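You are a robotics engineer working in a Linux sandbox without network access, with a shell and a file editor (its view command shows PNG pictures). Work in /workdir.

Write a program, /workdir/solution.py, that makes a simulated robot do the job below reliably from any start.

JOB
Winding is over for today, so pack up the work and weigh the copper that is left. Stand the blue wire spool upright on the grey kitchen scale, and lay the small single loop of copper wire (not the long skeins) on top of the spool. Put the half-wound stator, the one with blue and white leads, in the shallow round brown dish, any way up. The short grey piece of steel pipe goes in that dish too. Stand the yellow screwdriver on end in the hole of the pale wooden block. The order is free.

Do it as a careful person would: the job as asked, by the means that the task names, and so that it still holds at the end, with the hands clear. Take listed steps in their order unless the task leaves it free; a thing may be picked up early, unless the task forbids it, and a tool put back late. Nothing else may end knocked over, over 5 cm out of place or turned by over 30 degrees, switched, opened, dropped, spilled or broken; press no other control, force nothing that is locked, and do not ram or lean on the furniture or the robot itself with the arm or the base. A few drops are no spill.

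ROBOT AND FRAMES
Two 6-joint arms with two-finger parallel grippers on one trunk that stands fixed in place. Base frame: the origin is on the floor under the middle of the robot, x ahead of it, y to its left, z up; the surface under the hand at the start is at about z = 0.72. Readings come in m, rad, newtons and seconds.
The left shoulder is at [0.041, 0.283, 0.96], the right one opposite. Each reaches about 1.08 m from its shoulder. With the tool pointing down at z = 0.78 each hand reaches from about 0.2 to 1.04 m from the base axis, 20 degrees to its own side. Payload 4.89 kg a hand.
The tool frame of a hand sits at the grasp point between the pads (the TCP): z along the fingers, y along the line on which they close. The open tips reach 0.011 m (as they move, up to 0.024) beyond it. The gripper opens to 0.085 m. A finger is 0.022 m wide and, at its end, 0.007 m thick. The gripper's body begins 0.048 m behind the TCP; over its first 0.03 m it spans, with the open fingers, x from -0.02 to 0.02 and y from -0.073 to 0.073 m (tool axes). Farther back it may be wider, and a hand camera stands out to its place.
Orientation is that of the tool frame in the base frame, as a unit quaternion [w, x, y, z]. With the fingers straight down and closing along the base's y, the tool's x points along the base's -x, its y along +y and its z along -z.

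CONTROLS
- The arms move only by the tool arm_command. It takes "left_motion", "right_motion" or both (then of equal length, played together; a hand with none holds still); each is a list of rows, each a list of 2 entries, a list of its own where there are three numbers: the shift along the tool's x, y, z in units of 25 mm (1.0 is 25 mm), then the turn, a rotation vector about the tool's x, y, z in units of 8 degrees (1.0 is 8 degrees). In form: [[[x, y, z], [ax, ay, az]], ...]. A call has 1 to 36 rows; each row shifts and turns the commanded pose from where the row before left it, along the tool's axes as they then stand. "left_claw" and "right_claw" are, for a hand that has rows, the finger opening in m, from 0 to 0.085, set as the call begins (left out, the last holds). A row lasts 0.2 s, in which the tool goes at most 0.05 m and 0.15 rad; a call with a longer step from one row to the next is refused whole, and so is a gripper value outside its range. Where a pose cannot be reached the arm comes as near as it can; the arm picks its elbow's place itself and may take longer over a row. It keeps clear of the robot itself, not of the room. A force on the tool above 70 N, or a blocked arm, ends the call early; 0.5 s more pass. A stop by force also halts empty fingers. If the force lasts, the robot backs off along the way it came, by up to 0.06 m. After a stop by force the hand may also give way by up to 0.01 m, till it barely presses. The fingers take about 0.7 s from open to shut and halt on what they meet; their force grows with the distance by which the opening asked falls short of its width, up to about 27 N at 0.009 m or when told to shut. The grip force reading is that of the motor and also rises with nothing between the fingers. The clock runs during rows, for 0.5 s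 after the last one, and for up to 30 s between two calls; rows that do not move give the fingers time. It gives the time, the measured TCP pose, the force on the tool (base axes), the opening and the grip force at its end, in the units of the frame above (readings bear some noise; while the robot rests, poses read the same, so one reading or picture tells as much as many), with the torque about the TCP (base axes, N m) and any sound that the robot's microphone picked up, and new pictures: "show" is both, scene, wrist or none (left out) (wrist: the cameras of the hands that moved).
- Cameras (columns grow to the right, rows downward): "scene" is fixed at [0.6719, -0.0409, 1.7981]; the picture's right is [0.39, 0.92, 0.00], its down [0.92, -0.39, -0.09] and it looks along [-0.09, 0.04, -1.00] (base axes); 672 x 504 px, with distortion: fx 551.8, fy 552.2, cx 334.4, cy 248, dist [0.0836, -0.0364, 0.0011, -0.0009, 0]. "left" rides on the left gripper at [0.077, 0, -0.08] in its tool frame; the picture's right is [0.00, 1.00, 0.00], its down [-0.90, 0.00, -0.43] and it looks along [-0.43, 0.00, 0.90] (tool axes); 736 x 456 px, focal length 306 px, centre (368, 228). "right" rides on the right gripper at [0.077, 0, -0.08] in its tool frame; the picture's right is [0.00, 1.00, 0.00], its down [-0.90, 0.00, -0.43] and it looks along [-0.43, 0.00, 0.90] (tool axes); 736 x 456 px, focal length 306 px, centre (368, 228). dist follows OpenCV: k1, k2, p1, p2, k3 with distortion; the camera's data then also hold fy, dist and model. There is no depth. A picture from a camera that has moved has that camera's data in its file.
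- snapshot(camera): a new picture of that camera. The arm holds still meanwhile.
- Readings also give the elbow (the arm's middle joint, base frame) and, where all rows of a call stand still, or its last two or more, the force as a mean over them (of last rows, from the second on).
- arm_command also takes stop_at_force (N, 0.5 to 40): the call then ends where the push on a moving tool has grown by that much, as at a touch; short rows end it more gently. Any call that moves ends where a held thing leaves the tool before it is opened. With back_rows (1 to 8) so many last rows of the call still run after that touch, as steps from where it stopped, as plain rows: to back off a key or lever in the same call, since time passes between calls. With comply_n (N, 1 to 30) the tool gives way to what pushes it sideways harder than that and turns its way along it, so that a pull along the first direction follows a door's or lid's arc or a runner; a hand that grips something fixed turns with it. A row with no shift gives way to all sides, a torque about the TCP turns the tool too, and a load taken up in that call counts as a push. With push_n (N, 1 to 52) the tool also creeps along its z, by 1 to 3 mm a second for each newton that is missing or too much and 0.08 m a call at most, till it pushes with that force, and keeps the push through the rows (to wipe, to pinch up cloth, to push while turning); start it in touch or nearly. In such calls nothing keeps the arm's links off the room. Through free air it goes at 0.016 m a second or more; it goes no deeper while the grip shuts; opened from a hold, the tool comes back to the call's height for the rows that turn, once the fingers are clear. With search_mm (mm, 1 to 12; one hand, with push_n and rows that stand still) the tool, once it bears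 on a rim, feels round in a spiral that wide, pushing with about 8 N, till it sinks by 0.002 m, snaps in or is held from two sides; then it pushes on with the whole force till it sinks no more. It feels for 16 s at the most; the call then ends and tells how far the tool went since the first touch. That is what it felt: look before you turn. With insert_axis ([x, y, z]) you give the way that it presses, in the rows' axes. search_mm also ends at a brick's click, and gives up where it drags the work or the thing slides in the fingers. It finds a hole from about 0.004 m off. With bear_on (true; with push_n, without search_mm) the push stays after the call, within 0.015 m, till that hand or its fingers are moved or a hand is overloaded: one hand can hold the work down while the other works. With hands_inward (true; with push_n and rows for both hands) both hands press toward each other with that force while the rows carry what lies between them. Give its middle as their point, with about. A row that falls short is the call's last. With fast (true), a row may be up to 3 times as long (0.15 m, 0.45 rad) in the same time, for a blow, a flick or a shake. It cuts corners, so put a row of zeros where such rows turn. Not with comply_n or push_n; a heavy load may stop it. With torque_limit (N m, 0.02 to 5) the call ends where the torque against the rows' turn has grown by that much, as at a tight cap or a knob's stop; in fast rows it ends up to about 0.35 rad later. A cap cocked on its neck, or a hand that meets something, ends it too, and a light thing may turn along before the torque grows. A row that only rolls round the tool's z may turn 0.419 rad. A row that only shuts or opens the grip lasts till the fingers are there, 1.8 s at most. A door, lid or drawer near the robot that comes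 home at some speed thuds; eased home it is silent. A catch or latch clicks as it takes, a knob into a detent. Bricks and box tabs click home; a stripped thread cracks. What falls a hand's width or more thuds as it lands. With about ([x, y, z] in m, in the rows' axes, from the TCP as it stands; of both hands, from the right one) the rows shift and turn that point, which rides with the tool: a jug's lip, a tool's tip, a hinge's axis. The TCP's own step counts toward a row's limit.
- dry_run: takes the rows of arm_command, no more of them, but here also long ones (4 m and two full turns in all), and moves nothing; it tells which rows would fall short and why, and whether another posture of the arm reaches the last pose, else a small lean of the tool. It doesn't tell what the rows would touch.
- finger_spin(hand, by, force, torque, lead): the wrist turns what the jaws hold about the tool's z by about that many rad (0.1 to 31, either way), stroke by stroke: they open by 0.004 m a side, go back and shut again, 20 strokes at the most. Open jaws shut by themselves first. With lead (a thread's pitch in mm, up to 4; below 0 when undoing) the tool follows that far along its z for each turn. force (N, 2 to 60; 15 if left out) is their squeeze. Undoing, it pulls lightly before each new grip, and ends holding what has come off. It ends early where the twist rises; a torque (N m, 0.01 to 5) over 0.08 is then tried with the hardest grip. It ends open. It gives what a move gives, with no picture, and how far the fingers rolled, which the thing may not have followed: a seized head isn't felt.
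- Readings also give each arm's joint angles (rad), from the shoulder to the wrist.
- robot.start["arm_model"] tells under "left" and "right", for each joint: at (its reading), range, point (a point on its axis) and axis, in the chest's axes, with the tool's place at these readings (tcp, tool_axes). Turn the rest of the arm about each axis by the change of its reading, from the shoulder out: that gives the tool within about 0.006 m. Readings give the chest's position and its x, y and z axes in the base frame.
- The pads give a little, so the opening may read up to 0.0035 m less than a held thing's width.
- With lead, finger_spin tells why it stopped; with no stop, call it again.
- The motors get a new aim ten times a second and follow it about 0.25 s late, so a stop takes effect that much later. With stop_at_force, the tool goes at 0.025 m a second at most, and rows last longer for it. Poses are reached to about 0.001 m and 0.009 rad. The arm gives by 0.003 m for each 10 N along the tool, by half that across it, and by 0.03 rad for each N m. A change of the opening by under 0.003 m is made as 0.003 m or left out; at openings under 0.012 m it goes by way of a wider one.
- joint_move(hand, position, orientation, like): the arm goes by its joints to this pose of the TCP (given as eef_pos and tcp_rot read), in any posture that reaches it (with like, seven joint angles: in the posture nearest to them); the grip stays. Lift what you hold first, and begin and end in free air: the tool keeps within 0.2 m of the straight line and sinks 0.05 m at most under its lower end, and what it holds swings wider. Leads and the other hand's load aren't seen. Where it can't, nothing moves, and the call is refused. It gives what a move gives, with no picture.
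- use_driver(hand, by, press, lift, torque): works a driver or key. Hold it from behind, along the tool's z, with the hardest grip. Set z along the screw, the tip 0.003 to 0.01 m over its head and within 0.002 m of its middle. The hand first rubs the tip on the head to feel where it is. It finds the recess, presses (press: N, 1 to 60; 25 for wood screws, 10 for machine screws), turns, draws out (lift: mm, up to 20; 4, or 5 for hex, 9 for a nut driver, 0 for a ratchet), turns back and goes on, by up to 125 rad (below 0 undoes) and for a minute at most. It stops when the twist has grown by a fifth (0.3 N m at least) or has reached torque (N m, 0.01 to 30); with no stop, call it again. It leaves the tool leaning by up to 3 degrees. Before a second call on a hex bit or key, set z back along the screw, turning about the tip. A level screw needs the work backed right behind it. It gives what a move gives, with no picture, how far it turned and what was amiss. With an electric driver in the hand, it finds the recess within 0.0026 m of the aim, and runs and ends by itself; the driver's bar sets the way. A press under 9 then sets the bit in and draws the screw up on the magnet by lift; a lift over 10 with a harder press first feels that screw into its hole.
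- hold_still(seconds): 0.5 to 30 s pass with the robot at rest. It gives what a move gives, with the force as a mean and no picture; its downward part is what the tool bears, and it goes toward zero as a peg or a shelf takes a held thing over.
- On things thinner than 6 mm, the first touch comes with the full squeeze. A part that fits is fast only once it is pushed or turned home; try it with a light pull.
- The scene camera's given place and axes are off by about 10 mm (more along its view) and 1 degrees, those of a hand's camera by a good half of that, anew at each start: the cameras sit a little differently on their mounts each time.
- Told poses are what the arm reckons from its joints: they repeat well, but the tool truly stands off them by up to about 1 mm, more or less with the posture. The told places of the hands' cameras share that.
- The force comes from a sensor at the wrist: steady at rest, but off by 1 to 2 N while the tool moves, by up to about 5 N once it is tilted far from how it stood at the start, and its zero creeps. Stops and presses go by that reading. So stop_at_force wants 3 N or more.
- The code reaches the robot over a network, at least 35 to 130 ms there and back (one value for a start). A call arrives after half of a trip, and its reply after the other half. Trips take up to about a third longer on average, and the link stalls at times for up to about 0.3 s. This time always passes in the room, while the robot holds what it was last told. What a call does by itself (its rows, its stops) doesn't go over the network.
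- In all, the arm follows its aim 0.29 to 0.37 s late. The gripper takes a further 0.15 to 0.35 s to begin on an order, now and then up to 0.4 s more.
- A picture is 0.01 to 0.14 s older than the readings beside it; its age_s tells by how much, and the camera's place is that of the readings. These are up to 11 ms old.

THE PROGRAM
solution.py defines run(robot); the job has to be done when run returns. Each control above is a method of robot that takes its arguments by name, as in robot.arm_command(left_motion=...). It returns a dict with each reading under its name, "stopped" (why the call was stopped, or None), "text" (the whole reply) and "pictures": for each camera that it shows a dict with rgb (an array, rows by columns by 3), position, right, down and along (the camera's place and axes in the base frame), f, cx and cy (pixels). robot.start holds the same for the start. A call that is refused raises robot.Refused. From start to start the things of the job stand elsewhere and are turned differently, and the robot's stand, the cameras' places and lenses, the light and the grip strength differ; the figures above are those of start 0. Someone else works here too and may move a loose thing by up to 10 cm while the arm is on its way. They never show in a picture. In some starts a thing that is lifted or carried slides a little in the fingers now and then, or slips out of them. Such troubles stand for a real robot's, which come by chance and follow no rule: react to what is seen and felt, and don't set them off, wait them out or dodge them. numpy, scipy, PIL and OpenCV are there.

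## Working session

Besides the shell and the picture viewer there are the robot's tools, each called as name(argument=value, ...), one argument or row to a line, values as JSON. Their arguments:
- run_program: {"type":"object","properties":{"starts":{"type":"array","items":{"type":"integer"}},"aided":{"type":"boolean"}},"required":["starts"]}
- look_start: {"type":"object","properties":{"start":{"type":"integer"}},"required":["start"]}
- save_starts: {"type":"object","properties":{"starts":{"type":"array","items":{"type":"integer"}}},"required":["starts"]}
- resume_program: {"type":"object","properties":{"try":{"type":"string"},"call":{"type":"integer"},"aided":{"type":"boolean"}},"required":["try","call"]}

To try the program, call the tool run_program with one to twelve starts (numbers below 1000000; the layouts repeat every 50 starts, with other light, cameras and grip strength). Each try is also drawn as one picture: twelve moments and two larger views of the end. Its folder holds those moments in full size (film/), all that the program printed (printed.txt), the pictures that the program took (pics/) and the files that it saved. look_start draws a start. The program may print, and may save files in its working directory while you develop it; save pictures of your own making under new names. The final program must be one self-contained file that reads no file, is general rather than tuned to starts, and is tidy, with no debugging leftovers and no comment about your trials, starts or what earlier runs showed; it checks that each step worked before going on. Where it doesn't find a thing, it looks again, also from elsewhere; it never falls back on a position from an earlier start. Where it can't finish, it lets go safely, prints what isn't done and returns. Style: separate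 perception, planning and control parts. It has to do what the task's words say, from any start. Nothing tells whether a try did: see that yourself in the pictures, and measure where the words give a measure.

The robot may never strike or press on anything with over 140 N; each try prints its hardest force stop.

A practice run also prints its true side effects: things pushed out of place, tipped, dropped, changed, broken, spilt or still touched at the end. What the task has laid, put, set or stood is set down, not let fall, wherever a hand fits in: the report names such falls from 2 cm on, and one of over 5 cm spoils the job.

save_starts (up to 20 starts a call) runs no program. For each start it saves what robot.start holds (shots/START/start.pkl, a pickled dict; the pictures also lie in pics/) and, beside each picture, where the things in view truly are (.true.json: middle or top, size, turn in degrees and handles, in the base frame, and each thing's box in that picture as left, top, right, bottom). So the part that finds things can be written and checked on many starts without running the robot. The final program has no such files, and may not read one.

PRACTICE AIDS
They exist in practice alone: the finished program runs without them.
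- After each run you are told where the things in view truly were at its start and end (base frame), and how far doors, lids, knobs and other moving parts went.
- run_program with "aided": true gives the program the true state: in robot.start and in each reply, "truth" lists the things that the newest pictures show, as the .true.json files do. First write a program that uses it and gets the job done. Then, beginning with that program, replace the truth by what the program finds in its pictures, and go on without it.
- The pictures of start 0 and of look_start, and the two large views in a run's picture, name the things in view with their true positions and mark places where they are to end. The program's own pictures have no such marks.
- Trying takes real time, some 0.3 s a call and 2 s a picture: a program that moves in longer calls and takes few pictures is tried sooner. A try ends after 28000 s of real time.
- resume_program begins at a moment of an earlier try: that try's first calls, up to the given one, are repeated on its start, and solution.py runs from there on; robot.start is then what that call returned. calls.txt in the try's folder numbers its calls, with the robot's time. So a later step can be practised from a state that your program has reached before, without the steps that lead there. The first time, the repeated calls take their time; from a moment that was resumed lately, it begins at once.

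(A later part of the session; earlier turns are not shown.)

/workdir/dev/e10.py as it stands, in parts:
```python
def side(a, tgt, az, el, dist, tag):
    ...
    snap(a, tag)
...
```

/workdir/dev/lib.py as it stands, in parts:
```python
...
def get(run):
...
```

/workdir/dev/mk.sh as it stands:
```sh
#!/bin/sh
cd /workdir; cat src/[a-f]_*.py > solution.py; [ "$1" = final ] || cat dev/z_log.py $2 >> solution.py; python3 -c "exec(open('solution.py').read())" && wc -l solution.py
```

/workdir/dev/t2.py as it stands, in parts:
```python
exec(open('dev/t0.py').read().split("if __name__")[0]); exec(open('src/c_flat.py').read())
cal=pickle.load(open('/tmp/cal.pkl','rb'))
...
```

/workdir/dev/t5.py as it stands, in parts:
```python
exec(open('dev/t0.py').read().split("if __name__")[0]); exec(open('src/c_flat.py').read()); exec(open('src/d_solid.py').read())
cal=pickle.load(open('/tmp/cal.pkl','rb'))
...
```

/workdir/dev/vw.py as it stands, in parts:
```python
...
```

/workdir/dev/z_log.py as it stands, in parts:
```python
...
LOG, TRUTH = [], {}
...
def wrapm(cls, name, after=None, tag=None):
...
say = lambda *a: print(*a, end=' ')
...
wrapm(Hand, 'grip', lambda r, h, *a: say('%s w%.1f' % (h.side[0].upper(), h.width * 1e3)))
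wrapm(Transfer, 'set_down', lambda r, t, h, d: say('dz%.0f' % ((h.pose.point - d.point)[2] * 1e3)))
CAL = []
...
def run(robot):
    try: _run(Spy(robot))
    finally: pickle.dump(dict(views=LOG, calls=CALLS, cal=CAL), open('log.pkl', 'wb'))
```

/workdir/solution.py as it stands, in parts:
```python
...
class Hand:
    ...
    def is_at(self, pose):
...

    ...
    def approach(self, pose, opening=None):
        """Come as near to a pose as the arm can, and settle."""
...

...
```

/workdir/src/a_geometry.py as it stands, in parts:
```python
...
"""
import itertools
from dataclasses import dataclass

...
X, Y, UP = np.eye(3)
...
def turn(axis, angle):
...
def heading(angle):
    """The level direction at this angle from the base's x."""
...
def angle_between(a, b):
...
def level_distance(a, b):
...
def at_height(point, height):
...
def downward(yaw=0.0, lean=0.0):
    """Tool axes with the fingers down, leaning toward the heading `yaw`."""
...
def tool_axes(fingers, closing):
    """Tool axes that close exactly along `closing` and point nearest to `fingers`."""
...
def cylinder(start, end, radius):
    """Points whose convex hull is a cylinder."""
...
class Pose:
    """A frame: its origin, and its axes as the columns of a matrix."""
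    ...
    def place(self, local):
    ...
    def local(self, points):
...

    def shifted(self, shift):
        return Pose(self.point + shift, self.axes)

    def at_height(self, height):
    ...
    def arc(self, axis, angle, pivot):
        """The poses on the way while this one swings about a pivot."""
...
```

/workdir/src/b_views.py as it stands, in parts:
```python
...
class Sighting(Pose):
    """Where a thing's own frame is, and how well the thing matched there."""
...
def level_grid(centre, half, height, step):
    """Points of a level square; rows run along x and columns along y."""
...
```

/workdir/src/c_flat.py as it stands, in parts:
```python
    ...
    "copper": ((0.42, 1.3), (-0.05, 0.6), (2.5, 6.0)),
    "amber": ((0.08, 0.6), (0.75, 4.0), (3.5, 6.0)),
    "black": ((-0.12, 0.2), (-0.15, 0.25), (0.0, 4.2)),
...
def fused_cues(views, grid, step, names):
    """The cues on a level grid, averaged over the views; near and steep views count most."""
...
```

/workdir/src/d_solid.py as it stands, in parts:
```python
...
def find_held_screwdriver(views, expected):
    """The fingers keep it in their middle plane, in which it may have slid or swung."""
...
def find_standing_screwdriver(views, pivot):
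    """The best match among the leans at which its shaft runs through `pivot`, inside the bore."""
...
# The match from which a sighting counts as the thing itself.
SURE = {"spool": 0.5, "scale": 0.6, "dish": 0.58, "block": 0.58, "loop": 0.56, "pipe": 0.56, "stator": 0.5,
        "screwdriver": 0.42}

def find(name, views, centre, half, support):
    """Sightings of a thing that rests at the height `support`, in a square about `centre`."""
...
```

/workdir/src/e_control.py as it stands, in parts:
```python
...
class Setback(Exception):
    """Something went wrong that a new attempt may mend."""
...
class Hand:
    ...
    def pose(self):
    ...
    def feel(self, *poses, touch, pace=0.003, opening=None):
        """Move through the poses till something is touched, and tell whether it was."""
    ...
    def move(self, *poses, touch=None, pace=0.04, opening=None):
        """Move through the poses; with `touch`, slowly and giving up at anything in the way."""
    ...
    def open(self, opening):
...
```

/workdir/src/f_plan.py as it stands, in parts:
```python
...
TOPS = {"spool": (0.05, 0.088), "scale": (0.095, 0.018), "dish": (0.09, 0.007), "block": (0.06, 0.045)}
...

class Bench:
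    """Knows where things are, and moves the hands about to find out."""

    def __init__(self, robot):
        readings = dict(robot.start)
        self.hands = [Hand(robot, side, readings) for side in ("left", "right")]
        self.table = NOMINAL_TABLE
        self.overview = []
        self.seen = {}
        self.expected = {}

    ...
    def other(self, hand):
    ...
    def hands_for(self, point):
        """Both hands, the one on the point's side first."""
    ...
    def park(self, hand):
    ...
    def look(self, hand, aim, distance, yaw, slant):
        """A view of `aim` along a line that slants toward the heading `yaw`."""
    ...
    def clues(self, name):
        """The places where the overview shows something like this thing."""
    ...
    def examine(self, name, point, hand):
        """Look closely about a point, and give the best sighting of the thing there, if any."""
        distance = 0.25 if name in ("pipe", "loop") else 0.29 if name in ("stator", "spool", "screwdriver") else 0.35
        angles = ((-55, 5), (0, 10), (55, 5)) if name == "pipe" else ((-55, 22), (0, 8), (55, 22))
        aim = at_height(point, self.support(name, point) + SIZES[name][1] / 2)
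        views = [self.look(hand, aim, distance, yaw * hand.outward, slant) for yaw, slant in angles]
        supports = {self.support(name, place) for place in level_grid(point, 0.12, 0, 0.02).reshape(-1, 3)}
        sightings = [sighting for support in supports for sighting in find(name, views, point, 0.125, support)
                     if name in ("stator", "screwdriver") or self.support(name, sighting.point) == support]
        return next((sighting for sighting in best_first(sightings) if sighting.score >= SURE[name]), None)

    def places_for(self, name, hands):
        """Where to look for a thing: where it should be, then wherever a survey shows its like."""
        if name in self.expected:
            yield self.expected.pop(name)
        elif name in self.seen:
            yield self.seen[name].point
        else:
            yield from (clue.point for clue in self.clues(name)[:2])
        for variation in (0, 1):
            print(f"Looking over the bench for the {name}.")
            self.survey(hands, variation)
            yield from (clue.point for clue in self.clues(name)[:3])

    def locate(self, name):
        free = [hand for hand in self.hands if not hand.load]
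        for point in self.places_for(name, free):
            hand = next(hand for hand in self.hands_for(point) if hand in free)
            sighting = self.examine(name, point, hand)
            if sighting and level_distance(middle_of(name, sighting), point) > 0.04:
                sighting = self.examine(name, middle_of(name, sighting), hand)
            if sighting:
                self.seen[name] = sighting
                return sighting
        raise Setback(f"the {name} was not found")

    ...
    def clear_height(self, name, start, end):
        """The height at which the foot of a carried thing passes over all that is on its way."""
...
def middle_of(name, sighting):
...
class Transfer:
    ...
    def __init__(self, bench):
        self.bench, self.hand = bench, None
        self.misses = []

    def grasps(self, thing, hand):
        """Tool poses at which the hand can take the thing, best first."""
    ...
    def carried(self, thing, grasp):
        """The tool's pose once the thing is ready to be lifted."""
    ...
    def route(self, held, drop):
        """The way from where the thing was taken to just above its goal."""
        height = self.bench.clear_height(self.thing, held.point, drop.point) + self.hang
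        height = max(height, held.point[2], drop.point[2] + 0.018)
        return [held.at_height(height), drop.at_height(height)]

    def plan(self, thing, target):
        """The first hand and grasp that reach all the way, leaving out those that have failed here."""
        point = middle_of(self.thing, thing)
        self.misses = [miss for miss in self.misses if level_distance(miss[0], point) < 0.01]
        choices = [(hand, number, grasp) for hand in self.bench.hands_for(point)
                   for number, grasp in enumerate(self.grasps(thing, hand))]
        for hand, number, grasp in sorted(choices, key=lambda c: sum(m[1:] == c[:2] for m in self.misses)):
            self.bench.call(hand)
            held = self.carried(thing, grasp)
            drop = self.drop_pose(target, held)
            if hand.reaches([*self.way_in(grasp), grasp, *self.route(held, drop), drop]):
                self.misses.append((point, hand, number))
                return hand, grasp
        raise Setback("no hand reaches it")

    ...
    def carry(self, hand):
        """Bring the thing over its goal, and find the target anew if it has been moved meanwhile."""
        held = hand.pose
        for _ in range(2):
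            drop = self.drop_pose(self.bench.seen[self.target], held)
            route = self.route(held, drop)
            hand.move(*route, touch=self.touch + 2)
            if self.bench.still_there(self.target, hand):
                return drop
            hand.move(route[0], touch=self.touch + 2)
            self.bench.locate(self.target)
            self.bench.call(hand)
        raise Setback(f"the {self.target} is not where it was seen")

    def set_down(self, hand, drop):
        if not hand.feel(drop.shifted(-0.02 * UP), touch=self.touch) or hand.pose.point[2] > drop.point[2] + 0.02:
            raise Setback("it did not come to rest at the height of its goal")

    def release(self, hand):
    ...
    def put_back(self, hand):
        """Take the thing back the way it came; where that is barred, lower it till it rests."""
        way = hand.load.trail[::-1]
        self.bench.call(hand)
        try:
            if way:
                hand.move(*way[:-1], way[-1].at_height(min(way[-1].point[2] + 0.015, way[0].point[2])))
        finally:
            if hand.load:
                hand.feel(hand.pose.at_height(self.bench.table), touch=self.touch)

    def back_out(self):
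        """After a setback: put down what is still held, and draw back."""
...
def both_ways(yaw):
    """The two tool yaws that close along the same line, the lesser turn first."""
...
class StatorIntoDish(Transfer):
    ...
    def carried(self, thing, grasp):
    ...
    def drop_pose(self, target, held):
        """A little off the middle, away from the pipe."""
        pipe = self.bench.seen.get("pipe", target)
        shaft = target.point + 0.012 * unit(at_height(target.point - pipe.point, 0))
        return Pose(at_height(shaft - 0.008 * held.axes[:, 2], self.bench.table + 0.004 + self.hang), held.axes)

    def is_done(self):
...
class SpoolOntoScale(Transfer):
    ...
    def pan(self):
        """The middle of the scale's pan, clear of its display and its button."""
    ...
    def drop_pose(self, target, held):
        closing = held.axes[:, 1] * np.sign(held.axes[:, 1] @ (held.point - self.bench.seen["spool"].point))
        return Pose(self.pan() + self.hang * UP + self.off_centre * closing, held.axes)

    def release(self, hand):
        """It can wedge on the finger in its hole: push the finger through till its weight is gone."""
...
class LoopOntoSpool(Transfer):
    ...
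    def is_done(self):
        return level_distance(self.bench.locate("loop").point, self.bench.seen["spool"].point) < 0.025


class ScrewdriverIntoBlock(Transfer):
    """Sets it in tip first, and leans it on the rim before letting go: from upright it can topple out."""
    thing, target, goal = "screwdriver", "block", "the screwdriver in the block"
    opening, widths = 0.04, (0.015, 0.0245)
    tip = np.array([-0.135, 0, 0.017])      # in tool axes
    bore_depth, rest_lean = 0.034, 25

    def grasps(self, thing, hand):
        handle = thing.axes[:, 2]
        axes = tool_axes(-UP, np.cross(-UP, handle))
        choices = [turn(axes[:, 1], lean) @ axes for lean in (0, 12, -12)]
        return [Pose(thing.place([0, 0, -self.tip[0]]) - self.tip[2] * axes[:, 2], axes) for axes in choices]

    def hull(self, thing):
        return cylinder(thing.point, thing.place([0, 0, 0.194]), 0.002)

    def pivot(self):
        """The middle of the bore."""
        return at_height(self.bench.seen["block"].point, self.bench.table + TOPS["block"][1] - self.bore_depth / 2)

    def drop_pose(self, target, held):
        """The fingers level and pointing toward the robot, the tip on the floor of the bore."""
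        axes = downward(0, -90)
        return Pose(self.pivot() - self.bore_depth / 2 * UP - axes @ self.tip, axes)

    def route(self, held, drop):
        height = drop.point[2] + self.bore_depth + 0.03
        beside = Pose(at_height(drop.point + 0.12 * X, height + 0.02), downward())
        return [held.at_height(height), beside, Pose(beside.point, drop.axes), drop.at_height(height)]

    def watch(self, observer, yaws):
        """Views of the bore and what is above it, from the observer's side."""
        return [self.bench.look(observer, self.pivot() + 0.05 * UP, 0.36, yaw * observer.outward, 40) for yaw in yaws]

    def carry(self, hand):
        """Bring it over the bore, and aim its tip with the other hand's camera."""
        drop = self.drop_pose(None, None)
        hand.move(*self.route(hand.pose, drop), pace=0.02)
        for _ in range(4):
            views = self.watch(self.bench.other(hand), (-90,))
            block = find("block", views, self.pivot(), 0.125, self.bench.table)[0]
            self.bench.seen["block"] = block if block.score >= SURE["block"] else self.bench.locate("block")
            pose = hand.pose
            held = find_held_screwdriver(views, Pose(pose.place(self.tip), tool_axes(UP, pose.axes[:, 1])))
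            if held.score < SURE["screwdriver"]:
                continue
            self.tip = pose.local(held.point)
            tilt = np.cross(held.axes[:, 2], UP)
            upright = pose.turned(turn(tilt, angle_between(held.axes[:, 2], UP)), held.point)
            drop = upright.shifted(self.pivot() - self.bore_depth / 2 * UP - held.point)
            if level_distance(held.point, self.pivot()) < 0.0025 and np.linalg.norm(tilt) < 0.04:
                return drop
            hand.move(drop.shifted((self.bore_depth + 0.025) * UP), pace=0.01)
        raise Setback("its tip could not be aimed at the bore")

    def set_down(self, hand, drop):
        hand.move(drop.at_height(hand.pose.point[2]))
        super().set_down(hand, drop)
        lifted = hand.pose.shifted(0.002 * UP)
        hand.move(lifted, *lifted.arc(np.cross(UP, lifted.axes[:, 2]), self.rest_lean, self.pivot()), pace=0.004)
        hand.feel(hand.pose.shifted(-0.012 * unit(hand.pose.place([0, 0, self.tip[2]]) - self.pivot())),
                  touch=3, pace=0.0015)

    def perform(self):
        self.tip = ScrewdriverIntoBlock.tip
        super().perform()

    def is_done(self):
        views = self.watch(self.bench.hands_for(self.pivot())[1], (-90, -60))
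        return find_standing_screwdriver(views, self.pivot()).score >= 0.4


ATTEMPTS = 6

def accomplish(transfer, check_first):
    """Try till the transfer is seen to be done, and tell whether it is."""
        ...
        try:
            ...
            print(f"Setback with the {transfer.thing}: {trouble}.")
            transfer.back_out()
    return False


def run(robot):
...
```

```bash
cd /workdir
python3 - <<'EOF'
s=open('src/a_geometry.py').read()
s=s.replace('''    def shifted(self, shift):''','''    def relative(self, other):
        """The other frame, told in this one."""
        return Pose(self.local(other.point), self.axes.T @ other.axes)

    def carrying(self, inside):
        """Where a frame is that is told in this one."""
        return Pose(self.place(inside.point), self.axes @ inside.axes)

    def shifted(self, shift):''')
open('src/a_geometry.py','w').write(s)

s=open('src/b_views.py').read()
open('src/b_views.py','w').write(s)

s=open('src/c_flat.py').read()
s=s.replace('''    "amber": (''','''    "reddish": ((0.22, 1.3), (-0.3, 0.6), (2.5, 6.0)),
    "amber": (''')
s+='''

def reddish_patch(views, centre, radius):
    """The area and the middle of what is reddish on a level disc."""
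    step = 0.001
    grid = level_grid(centre, radius, centre[2], step)
    share = fused_cues(views, grid, step, {"reddish"})[0]["reddish"] * (np.linalg.norm(grid - centre, axis=-1) < radius)
    return share.sum() * step ** 2, np.average(grid.reshape(-1, 3), axis=0, weights=share.ravel() + 1e-9)
'''
open('src/c_flat.py','w').write(s)

s=open('src/f_plan.py').read()
def rep(a,b,n=1):
    global s
    assert s.count(a)>=1,a
    s=s.replace(a,b)
def block(a,b,new):
    global s
    i=s.index(a); j=s.index(b,i); s=s[:i]+new+s[j:]
rep('''class Bench:
''','''class Lost(Setback):
    """A thing is nowhere to be seen, though the whole bench has been searched."""


class Bench:
''')
rep('''        self.overview = []
        self.seen = {}''','''        self.overview, self.close_up = [], []
        self.seen = {}''')
rep('''        views = [self.look(hand, aim, distance, yaw * hand.outward, slant) for yaw, slant in angles]
''','''        self.close_up = [self.look(hand, aim, distance, yaw * hand.outward, slant) for yaw, slant in angles]
''')
rep("for sighting in find(name, views, point, 0.125, support)","for sighting in find(name, self.close_up, point, 0.125, support)")
rep('raise Setback(f"the {name} was not found")','raise Lost(f"the {name} was not found")')
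rep('''        self.bench, self.hand = bench, None
        self.misses = []
''','''        self.bench, self.hand = bench, None
        self.inside = None      # the thing's frame, told in the tool's
        self.misses = []
''')
rep('''        choices = [(hand, number, grasp) for hand in self.bench.hands_for(point)
''','''        choices = [(hand, number, grasp) for hand in self.hands(point, target)
''')
rep('''    def plan(self, thing, target):
        """The first''','''    def hands(self, point, target):
        return self.bench.hands_for(point)

    def plan(self, thing, target):
        """The first''')
rep('''            held = self.carried(thing, grasp)
''','''            self.inside = grasp.relative(thing)
            held = self.carried(thing, grasp)
''')
rep('''        closing = held.axes[:, 1] * np.sign(held.axes[:, 1] @ (held.point - self.bench.seen["spool"].point))
        return Pose(self.pan() + self.hang * UP + self.off_centre * closing, held.axes)
''','''        return held.shifted(self.pan() + self.hang * UP - held.place(self.inside.point))
''')
rep('''        return Pose(at_height(shaft - 0.008 * held.axes[:, 2], self.bench.table + 0.004 + self.hang), held.axes)
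''','''        return held.shifted(shaft - held.place(self.inside.point)).at_height(self.bench.table + 0.004 + self.hang)
''')
rep('''        return level_distance(self.bench.locate("loop").point, self.bench.seen["spool"].point) < 0.025
''','''        """Handling changes its shape, but on the blue spool its colour tells."""
        spool = self.bench.locate("spool")
        size, middle = reddish_patch(self.bench.close_up, spool.point, 0.058)
        return size > 0.0004 and level_distance(middle, spool.point) < 0.028
''')
block('class ScrewdriverIntoBlock(Transfer):','ATTEMPTS = 6','''class ScrewdriverIntoBlock(Transfer):
    """Sets it in tip first, and leans it on the rim before letting go: from upright it can topple out."""
    thing, target, goal = "screwdriver", "block", "the screwdriver in the block"
    opening, widths = 0.034, (0.015, 0.0245)
    bore_depth, rest_lean = 0.034, 25
    facing = 0              # the heading from the bore to the wrist that holds it

    def grasps(self, thing, hand):
        """Across the handle, with the camera toward its butt."""
        axes = tool_axes(-UP, np.cross(-UP, thing.axes[:, 2]))
        return [Pose(thing.place([0, 0, length]) - 0.017 * axes[:, 2], axes) for length in (0.133, 0.163, 0.118)]

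    def hull(self, thing):
        return cylinder(thing.point, thing.place([0, 0, 0.194]), 0.002)

    def hands(self, point, target):
        return self.bench.hands_for(target.point)

    def plan(self, thing, target):
        outward = self.hands(thing.point, target)[0].outward
        for self.facing in (0, 45 * outward):
            with contextlib.suppress(Setback):
                return super().plan(thing, target)
        self.facing = 90 * outward
        return super().plan(thing, target)

    def pivot(self):
        """The middle of the bore."""
        return at_height(self.bench.seen["block"].point, self.bench.table + TOPS["block"][1] - self.bore_depth / 2)

    def drop_pose(self, target, held):
        """The screwdriver upright, with its tip on the floor of the bore."""
        axes = tool_axes(UP, heading(self.facing + 90)) @ self.inside.axes.T
        return Pose(self.pivot() - self.bore_depth / 2 * UP - axes @ self.inside.point, axes)

    def route(self, held, drop):
        above = drop.shifted((self.bore_depth + 0.03) * UP)
        return [held.at_height(above.point[2]), Pose(above.point, downward(self.facing)), above]

    def watch(self, observer, yaws):
        """Views of the bore and what is above it, from the observer's side."""
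        return [self.bench.look(observer, self.pivot() + 0.05 * UP, 0.36, yaw, 40) for yaw in yaws]

    def carry(self, hand):
        """Bring it over the bore, and aim its tip with the other hand's camera."""
        observer = self.bench.other(hand)
        hand.move(*self.route(hand.pose, self.drop_pose(None, None)), pace=0.02)
        for _ in range(4):
            views = self.watch(observer, [min(both_ways(self.facing + 90), key=lambda y: abs(y + 60 * observer.outward))])
            held = find_held_screwdriver(views, hand.pose.carrying(self.inside))
            if held.score < SURE["held screwdriver"]:
                continue
            self.inside = hand.pose.relative(held)
            block = find("block", views, self.pivot(), 0.125, self.bench.table)[0]
            self.bench.seen["block"] = block if block.score >= SURE["block"] else self.bench.locate("block")
            drop = self.drop_pose(None, None)
            if level_distance(held.point, self.pivot()) < 0.0025 and angle_between(held.axes[:, 2], UP) < 2.3:
                return drop
            if level_distance(drop.point, hand.pose.point) > 0.02:
                self.bench.park(observer)
            hand.move(drop.shifted((self.bore_depth + 0.025) * UP), pace=0.01)
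        raise Setback("its tip could not be aimed at the bore")

    def set_down(self, hand, drop):
        hand.move(drop.at_height(hand.pose.point[2]))
        super().set_down(hand, drop)
        lifted = hand.pose.shifted(0.002 * UP)
        hand.move(lifted, *lifted.arc(heading(self.facing - 90), self.rest_lean, self.pivot()), pace=0.004)
        hand.feel(hand.pose.shifted(-0.012 * hand.pose.carrying(self.inside).axes[:, 2]), touch=3, pace=0.0015)

    def is_done(self):
        observer = self.bench.hands_for(self.pivot())[1]
        views = self.watch(observer, [-90 * observer.outward, -60 * observer.outward])
        return find_standing_screwdriver(views, self.pivot()).score >= SURE["standing screwdriver"]


''')
rep('''            transfer.back_out()
    return False''','''            transfer.back_out()
            if isinstance(trouble, Lost):
                break
    return False''')
open('src/f_plan.py','w').write(s)

s=open('src/a_geometry.py').read()
s=s.replace("import itertools\n","import contextlib\nimport itertools\n")
open('src/a_geometry.py','w').write(s)
s=open('src/d_solid.py').read()
s=s.replace('''        "screwdriver": 0.42}''','''        "screwdriver": 0.5, "held screwdriver": 0.33, "standing screwdriver": 0.4}''').replace('SURE = {"spool": 0.5,','SURE = {"spool": 0.45,')
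open('src/d_solid.py','w').write(s)
EOF
python3 - <<'EOF'
import sys; sys.path.insert(0,'dev')
from lib import *
# geometry checks
class B: pass
b=B(); b.table=.7215; b.seen={'block':Sighting(np.array([.45,-.23,.765]),np.eye(3),1)}
t=ScrewdriverIntoBlock(b)
flat=Pose(np.array([.706,-.068,.7305]),turn(UP,21))
thing=Pose(flat.place([.097,0,0]),tool_axes(-flat.axes[:,0],flat.axes[:,1]))
g=t.grasps(thing,None)[0]; print(g, '\n', downward(21))
t.inside=g.relative(thing); print(t.inside)
for t.facing in (0,-45):
    d=t.drop_pose(None,None); print(d,'\n',downward(t.facing,-90), np.cross(UP,d.axes[:,2]), heading(t.facing-90), d.carrying(t.inside).axes[:,2])
    print(min(both_ways(t.facing + 90), key=lambda y: abs(y + 60)))
for run in ('024_start0','024_start1'):
    V,z,L=get(run)
    i=[k for k,v in enumerate(V) if v.tag=='st_spool'][-1]
    c=np.array(V[i+1].e['truth']['blue wire spool']['centre']); c[2]=z+0.018+0.088
    ex=[k for k,v in enumerate(V) if v.tag=='ex_spool']
    for k in ex[::3][:6]: 
        c=np.array(V[k].e['truth']['blue wire spool']['centre']); c[2]+=0.044
        ss=find('spool',V[k:k+3],c,0.125,c[2]-0.088)
        print(k,k>i,reddish_patch(V[k:k+3],ss[0].point,0.058),[round(s.score,2) for s in ss])
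EOF
```

```text
Pose(point=array([ 0.672, -0.081,  0.748]), axes=array([[-0.934, -0.358,  0.   ],
       [-0.358,  0.934, -0.   ],
       [ 0.   ,  0.   , -1.   ]])) 
 [[-0.934 -0.358  0.   ]
 [-0.358  0.934  0.   ]
 [ 0.     0.    -1.   ]]
Pose(point=array([-0.133, -0.   ,  0.017]), axes=array([[ 0., -0.,  1.],
       [ 0.,  1., -0.],
       [-1.,  0.,  0.]]))
Pose(point=array([ 0.467, -0.23 ,  0.866]), axes=array([[-0.,  0., -1.],
       [-0.,  1.,  0.],
       [ 1., -0.,  0.]])) 
 [[-0.  0. -1.]
 [ 0.  1.  0.]
 [ 1.  0. -0.]] [-0. -1.  0.] [ 0. -1.  0.] [-0. -0.  1.]
-90.0
Pose(point=array([ 0.462, -0.242,  0.866]), axes=array([[-0.   ,  0.707, -0.707],
       [-0.   ,  0.707,  0.707],
       [ 1.   , -0.   ,  0.   ]])) 
 [[-0.     0.707 -0.707]
 [ 0.     0.707  0.707]
 [ 1.     0.    -0.   ]] [-0.707 -0.707  0.   ] [-0.707 -0.707  0.   ] [-0. -0.  1.]
-135.0
37 False (np.float32(1.9980393e-05), array([0.888, 0.256, 0.81 ])) [0.74, 0.32, 0.32, 0.31]
42 False (np.float32(3.3375957e-07), array([0.42 , 0.221, 0.826])) [0.74, 0.37, 0.32, 0.32]
45 False (np.float32(9.936454e-09), array([0.424, 0.229, 0.826])) [0.74, 0.35, 0.35, 0.32]
98 True (np.float32(0.0015576992), array([0.434, 0.224, 0.826])) [0.58, 0.35, 0.31, 0.3]
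146 True (np.float32(0.0015552073), array([0.433, 0.224, 0.826])) [0.58, 0.35, 0.31, 0.3]
194 True (np.float32(0.0015494216), array([0.433, 0.224, 0.826])) [0.58, 0.34, 0.32, 0.31]
37 False (np.float32(2.3474893e-05), array([0.934, 0.307, 0.81 ])) [0.73, 0.33, 0.32, 0.32]
42 False (np.float32(1.5205362e-07), array([0.474, 0.267, 0.826])) [0.73, 0.36, 0.33, 0.32]
45 False (np.float32(2.5236402e-09), array([0.473, 0.277, 0.826])) [0.74, 0.37, 0.35, 0.32]
98 True (np.float32(0.0014312275), array([0.479, 0.267, 0.826])) [0.56, 0.35, 0.31, 0.31]
146 True (np.float32(0.0014433751), array([0.479, 0.267, 0.826])) [0.56, 0.35, 0.31, 0.31]
194 True (np.float32(0.0014442627), array([0.478, 0.267, 0.826])) [0.57, 0.36, 0.31, 0.31]
```

```bash
cd /workdir; python3 - <<'EOF'
s=open('src/f_plan.py').read()
def rep(a,b,n=1):
    global s
    assert s.count(a)==1,(a,s.count(a))
    s=s.replace(a,b)
def block(a,b,new):
    global s
    i=s.index(a); j=s.index(b,i); s=s[:i]+new+s[j:]
block('''        if name in self.expected:
''','''        for variation in (0, 1):''','''        if name in self.expected:
            yield self.expected.pop(name)
        if name in self.seen:
            yield middle_of(name, self.seen[name])
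        else:
            yield from (clue.point for clue in self.clues(name)[:2])
''')
rep("        self.misses = []\n","        self.misses = []\n        self.headroom = 0.0\n")
rep("self.bench.clear_height(self.thing, held.point, drop.point) + self.hang\n","self.bench.clear_height(self.thing, held.point, drop.point) + self.hang + self.headroom\n")
rep('''            hand.move(*route, touch=self.touch + 2)
''','''            if hand.feel(*route, touch=self.touch + 2, pace=0.04) or not hand.is_at(route[-1]):
                self.headroom += 0.05
                raise Setback("its way was barred")
''')
rep("drop.shifted(-0.02 * UP), touch=self.touch) or","drop.shifted(-0.05 * UP), touch=self.touch) or")
rep('''        if hand.load:
            hand.approach(hand.pose.shifted(-0.003 * UP))
        hand.open(self.opening)
''','''        if not hand.load:
            return super().release(hand)
        hand.approach(hand.pose.shifted(-0.003 * UP))
        hand.open(self.opening)
''')
rep('''            views = self.watch(observer, [min(both_ways(self.facing + 90), key=lambda y: abs(y + 60 * observer.outward))])
''','''            views = self.watch(observer, [across])
''')
rep('''        observer = self.bench.other(hand)
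''','''        observer = self.bench.other(hand)
        across = min(both_ways(self.facing + 90), key=lambda yaw: abs(yaw + 60 * observer.outward))
''')
open('src/f_plan.py','w').write(s)
s=open('dev/z_log.py').read()
rep("wrapm(Transfer, 'set_down'","wrapm(None, 'reddish_patch', lambda r, *a: say('red%.0f' % (r[0] * 1e6)))\nwrapm(None, 'find', lambda r, n, *a: FINDS.append((n, a[3], len(LOG), [(q.score, middle_of(n, q)) for q in r])))\nFINDS = []\nwrapm(Transfer, 'set_down'")
rep("cal=CAL)","cal=CAL, finds=FINDS)")
open('dev/z_log.py','w').write(s)
EOF
dev/mk.sh; python3 -m pyflakes solution.py 2>/dev/null | head
```

```text
1444 solution.py
```

run_program(
  starts=[15,17,54,55,58,64,52,53,56,59,61,72],
  aided=true,
)

```text
start 15: the program ran to its end; ended at 799 s after 384 calls; force stops 0; side effects: none; picture: runs/025_start15/film.png
truly, at the start (base frame, m): pipe drift middle [0.842, -0.069, 0.729], turned -9.0 degrees; ceiling fan cover middle [0.4, 0.03, 0.74], turned -90.0 degrees; blue wire spool middle [0.74, 0.281, 0.766], turned 102.0 degrees; kitchen scale pan top [0.43, 0.268, 0.738], turned 0.0 degrees; small copper coil middle [0.714, 0.117, 0.723]; half-wound stator middle [0.82, 0.082, 0.778], turned -91.0 degrees; taped screwdriver middle [0.706, -0.018, 0.729], turned 21.0 degrees; pale winding stand bore top [0.45, -0.18, 0.744], turned -90.0 degrees; pale winding stand middle [0.45, -0.18, 0.742], turned -90.0 degrees; pliers middle [0.775, -0.086, 0.73], turned 38.0 degrees; pliers handle middle [0.756, -0.071, 0.73], turned to -0.0 degrees (shut 0.0, open 32.0); thin copper skein middle [0.835, -0.174, 0.728]; thick copper skein middle [0.834, -0.156, 0.724]; thick copper skein middle [0.852, -0.181, 0.725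]; pin punch middle [0.842, -0.144, 0.725], turned -105.0 degrees; thin copper skein middle [0.872, -0.182, 0.725]
truly, at the end (base frame, m): pipe drift middle [0.842, -0.069, 0.729], turned -9.0 degrees; ceiling fan cover middle [0.4, 0.03, 0.74], turned -90.0 degrees; blue wire spool middle [0.429, 0.272, 0.782], turned 117.0 degrees; small copper coil middle [0.429, 0.271, 0.827]; half-wound stator middle [0.389, 0.023, 0.784], turned -100.0 degrees; taped screwdriver middle [0.413, -0.178, 0.818], turned -5.0 degrees; pale winding stand bore top [0.45, -0.18, 0.744], turned -90.0 degrees; kitchen scale middle [0.43, 0.25, 0.729], turned 0.0 degrees; pale winding stand middle [0.45, -0.18, 0.742], turned -90.0 degrees; kitchen scale tare button middle [0.485, 0.164, 0.739], slid to -0.0 (shut 0.0, open 0.002); paint brush middle [0.515, -0.77, 0.728], turned -84.0 degrees; long screwdriver middle [0.77, -0.625, 0.73], turned -90.0 degrees; fully wound stator middle [0.65, -0.77, 0.808], turned -90.0 degrees
truly, parts that move: pliers handle turns from 0 (shut) to 32 (open) degrees: -0 at the start, -0 to -0 on the way, -0 at the end; kitchen scale tare button slides from 0 (shut) to 2 (open) mm: -0 at the start, -0 to -0 on the way, -0 at the end; stator bearing turns from 0 (shut) to 360 (open) degrees: 0 at the start, 0 to 0 on the way, -0 at the end; vice screw turns from 0 (shut) to 5040 (open) degrees: 0.1 at the start, 0.1 to 0.1 on the way, 0.1 at the end
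table 0.7218
dish 0.75(1,-1) pipe 0.68(211,434) Setback with the pipe: no hand reaches it.
dish 0.74(1,-1) pipe 0.68(211,436) Setback with the pipe: no hand reaches it.
dish 0.74(1,-1) pipe 0.67(211,437) Setback with the pipe: no hand reaches it.
dish 0.74(1,-1) pipe 0.67(211,437) Setback with the pipe: no hand reaches it.
dish 0.74(1,-1) pipe 0.68(211,437) Setback with the pipe: no hand reaches it.
dish 0.74(1,-1) pipe 0.68(211,437) Setback with the pipe: no hand reaches it.
=> False t216
dish 0.74(1,-1) stator 0.64(1,1,1) in:0.52 L w12.8 Setback with the stator: its way was barred.
While putting the stator back, it slipped out of the fingers.
dish 0.74(1,-1) stator 0.58(1,0,2) stator 0.62(1,-0,3) in:0.56 L w12.8 in:0.67 dz3 stator 0.55(0,1,1) => True t364
scale 0.77(1,1) spool 0.74(1,1) in:0.74 L w54.1 Setback with the spool: it slipped out of the fingers.
scale 0.73(-1,-1) spool 0.56(8,0) spool 0.60(8,0) in:0.56 L w56.3 in:0.59 dz-3 spool 0.72(0,-0) => True t580
spool 0.72(0,-0) loop 0.66(3,-0) in:0.72 L w32.0 in:0.50 dz-2 spool 0.55(0,-0) red1477 => True t668
block 0.75(1,-0) screwdriver 0.81(-1,-1,2) in:0.79 R w18.2 held 0.52(-0,-1,2) dz1 stand 0.54 28 => True t761
stator 0.54(0,1,2) => True t769
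spool 0.56(0,-0) => True t784
spool 0.55(0,-0) red1478 => True t795
Not done: the pipe in the dish.

start 17: the program ran to its end; ended at 1077 s after 557 calls; force stops 0; side effects: none; picture: runs/025_start17/film.png
truly, at the start (base frame, m): pipe drift middle [0.892, -0.119, 0.729], turned -9.0 degrees; ceiling fan cover middle [0.418, -0.031, 0.74], turned 89.0 degrees; blue wire spool middle [0.941, 0.254, 0.766], turned -86.0 degrees; kitchen scale pan top [0.48, 0.218, 0.738], turned 0.0 degrees; small copper coil middle [0.764, 0.066, 0.723]; half-wound stator middle [0.87, 0.032, 0.778], turned -91.0 degrees; taped screwdriver middle [0.756, -0.068, 0.729], turned 21.0 degrees; pale winding stand bore top [0.5, -0.23, 0.744], turned -90.0 degrees; kitchen scale tare button middle [0.535, 0.114, 0.739], slid to -0.0 (shut 0.0, open 0.002); kitchen scale middle [0.48, 0.2, 0.729], turned 0.0 degrees; pale winding stand middle [0.5, -0.23, 0.742], turned -90.0 degrees; stator lead middle [0.881, 0.064, 0.81]; stator lead middle [0.877, 0.037, 0.825]; stator lead middle [0.887, 0.069, 0.808]; woven sack middle [0.807, 0.007, 0.721], its own corners [[0.587, 0.296, 0.721], [0.608, -0.281, 0.722], [1.032, -0.298, 0.721], [1.045, 0.316, 0.721]], 100% lying open; flowered oilcloth middle [0.811, -0.007, 0.72], its own corners [[0.599, 0.286, 0.72], [0.616, -0.307, 0.72], [1.028, -0.313, 0.72], [1.035, 0.294, 0.72]], 100% lying open
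truly, at the end (base frame, m): pipe drift middle [0.47, -0.03, 0.732], turned -1.0 degrees; ceiling fan cover middle [0.418, -0.031, 0.74], turned 89.0 degrees; blue wire spool middle [0.482, 0.222, 0.782], turned -86.0 degrees; small copper coil middle [0.738, 0.083, 0.724]; half-wound stator middle [0.407, -0.025, 0.784], turned -93.0 degrees; taped screwdriver middle [0.462, -0.228, 0.819], turned -3.0 degrees; pale winding stand bore top [0.5, -0.23, 0.744], turned -90.0 degrees; pale winding stand middle [0.5, -0.23, 0.742], turned -90.0 degrees; kitchen scale middle [0.48, 0.2, 0.729], turned 0.0 degrees
truly, parts that move: kitchen scale tare button slides from 0 (shut) to 2 (open) mm: -0 at the start, -0 to -0 on the way, -0 at the end; pliers handle turns from 0 (shut) to 32 (open) degrees: -0 at the start, -0 to -0 on the way, -0 at the end; stator bearing turns from 0 (shut) to 360 (open) degrees: 0 at the start, 0 to 0 on the way, -0 at the end; vice screw turns from 0 (shut) to 5040 (open) degrees: 0.1 at the start, 0.1 to 0.1 on the way, 0.1 at the end; vice tommy bar slides from 0 (shut) to 132 (open) mm: -0 at the start, -0 to -0 on the way, -0 at the end
table 0.7228
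dish 0.77(0,1) pipe 0.73(1,0) in:0.66 R w16.0 in:0.66 dz-0 pipe NONE pipe 0.57(541,-50) pipe 0.58(613,-100) The pipe has not ended where it should.
dish 0.77(-1,1) pipe 0.58(593,-186) pipe NONE Looking over the bench for the pipe.
pipe 0.57(389,-292) pipe NONE pipe NONE pipe NONE Looking over the bench for the pipe.
pipe 0.67(558,-398) Setback with the pipe: no hand reaches it.
dish 0.77(-1,1) pipe 0.59(683,-274) pipe 0.64(680,-264) Setback with the pipe: no hand reaches it.
dish 0.77(-1,1) pipe 0.59(675,-232) Setback with the pipe: no hand reaches it.
dish 0.77(-1,1) pipe 0.57(616,-213) pipe 0.58(663,-214) Setback with the pipe: no hand reaches it.
dish 0.77(-1,1) pipe 0.57(615,-194) pipe 0.56(616,-210) Setback with the pipe: no hand reaches it.
=> False t448
dish 0.78(-1,1) stator 0.69(0,2,1) in:0.61 L w12.9 in:0.66 dz-0 stator 0.62(0,2,2) => True t530
scale 0.77(1,1) spool 0.73(-1,2) in:0.73 L w53.0 in:0.60 dz-0 spool 0.69(0,1) => True t656
spool 0.70(0,1) loop 0.70(1,1) in:0.74 L w33.3 in:0.51 dz-3 spool 0.69(-1,1) red0 The loop has not ended where it should.
spool 0.70(-1,1) loop NONE loop NONE Looking over the bench for the loop.
loop NONE loop NONE loop NONE Looking over the bench for the loop.
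loop NONE loop NONE loop NONE Setback with the loop: the loop was not found.
=> False t964
block 0.76(-1,1) screwdriver 0.83(-3,-0,2) in:0.77 R w18.4 held 0.56(-0,0,1) held 0.57(-0,1,2) dz1 stand 0.57 30 => True t1051
stator 0.63(0,1,3) => True t1059
spool 0.70(-1,1) => True t1074
Not done: the pipe in the dish, the wire loop on the spool.

start 54: the program ran to its end; ended at 648 s after 325 calls; force stops 0; side effects: none; picture: runs/025_start54/film.png
truly, at the start (base frame, m): pipe drift middle [0.842, -0.069, 0.729], turned -9.0 degrees; ceiling fan cover middle [0.4, 0.03, 0.74], turned -90.0 degrees; blue wire spool middle [0.723, 0.298, 0.766], turned -42.0 degrees; kitchen scale pan top [0.43, 0.268, 0.738], turned 0.0 degrees; small copper coil middle [0.714, 0.116, 0.723]; half-wound stator middle [0.82, 0.082, 0.778], turned -91.0 degrees; taped screwdriver middle [0.706, -0.018, 0.729], turned 21.0 degrees; pale winding stand bore top [0.45, -0.18, 0.744], turned -90.0 degrees; pale winding stand middle [0.45, -0.18, 0.742], turned -90.0 degrees; kitchen scale middle [0.43, 0.25, 0.729], turned 0.0 degrees; pliers handle middle [0.756, -0.071, 0.73], turned to -0.0 degrees (shut 0.0, open 32.0); stator lead middle [0.837, 0.119, 0.808]; stator lead middle [0.831, 0.114, 0.81]; fan cord middle [0.805, 0.695, 0.714]; pliers middle [0.775, -0.086, 0.73], turned 38.0 degrees; stator bearing middle [0.908, 0.184, 0.773], turned to 0.0 degrees (shut 0.0, open 360.0)
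truly, at the end (base frame, m): pipe drift middle [0.842, -0.069, 0.729], turned -9.0 degrees; ceiling fan cover middle [0.4, 0.03, 0.74], turned -90.0 degrees; blue wire spool middle [0.429, 0.274, 0.782], turned -39.0 degrees; kitchen scale pan top [0.43, 0.268, 0.738], turned 0.0 degrees; small copper coil middle [0.429, 0.275, 0.828]; half-wound stator middle [0.388, 0.027, 0.784], turned -92.0 degrees; taped screwdriver middle [0.413, -0.178, 0.818], turned -5.0 degrees; pale winding stand bore top [0.45, -0.18, 0.744], turned -90.0 degrees; kitchen scale middle [0.43, 0.25, 0.729], turned 0.0 degrees; pale winding stand middle [0.45, -0.18, 0.742], turned -90.0 degrees; kitchen scale tare button middle [0.485, 0.164, 0.739], slid to -0.0 (shut 0.0, open 0.002); paint brush middle [0.515, -0.77, 0.728], turned -84.0 degrees; fully wound stator middle [0.65, -0.77, 0.808], turned -90.0 degrees; long screwdriver middle [0.77, -0.625, 0.73], turned -90.0 degrees; tape drawer middle [0.41, -0.394, 0.586], slid to 0.0 (shut 0.0, open 0.32)
truly, parts that move: pliers handle turns from 0 (shut) to 32 (open) degrees: -0 at the start, -0 to -0 on the way, 0 at the end; stator bearing turns from 0 (shut) to 360 (open) degrees: 0 at the start, 0 to 0 on the way, -0 at the end; kitchen scale tare button slides from 0 (shut) to 2 (open) mm: -0 at the start, -0 to -0 on the way, -0 at the end; tape drawer slides from 0 (shut) to 320 (open) mm: 0 at the start, 0 to 0 on the way, 0 at the end; tool drawer slides from 0 (shut) to 320 (open) mm: 0 at the start, 0 to 0 on the way, 0 at the end; vice screw turns from 0 (shut) to 5040 (open) degrees: 0.1 at the start, 0.1 to 0.1 on the way, 0.1 at the end
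table 0.7222
dish 0.75(1,0) pipe 0.65(207,430) pipe 0.67(207,431) Setback with the pipe: no hand reaches it.
dish 0.75(1,0) pipe 0.67(208,433) Setback with the pipe: no hand reaches it.
dish 0.75(1,0) pipe 0.66(209,434) Setback with the pipe: no hand reaches it.
dish 0.75(1,0) pipe 0.67(209,434) Setback with the pipe: no hand reaches it.
dish 0.76(1,0) pipe 0.66(209,434) Setback with the pipe: no hand reaches it.
dish 0.75(1,0) pipe 0.66(208,434) Setback with the pipe: no hand reaches it.
=> False t221
dish 0.75(1,0) stator 0.64(0,1,2) in:0.49 L w12.8 in:0.67 dz1 stator 0.61(0,1,2) => True t301
scale 0.77(-1,1) spool 0.74(-0,1) in:0.73 L w53.6 in:0.60 dz1 spool 0.72(-0,-0) => True t422
spool 0.72(-0,1) loop 0.68(1,-1) in:0.71 L w30.7 in:0.50 dz-3 spool 0.55(-0,1) red1525 => True t511
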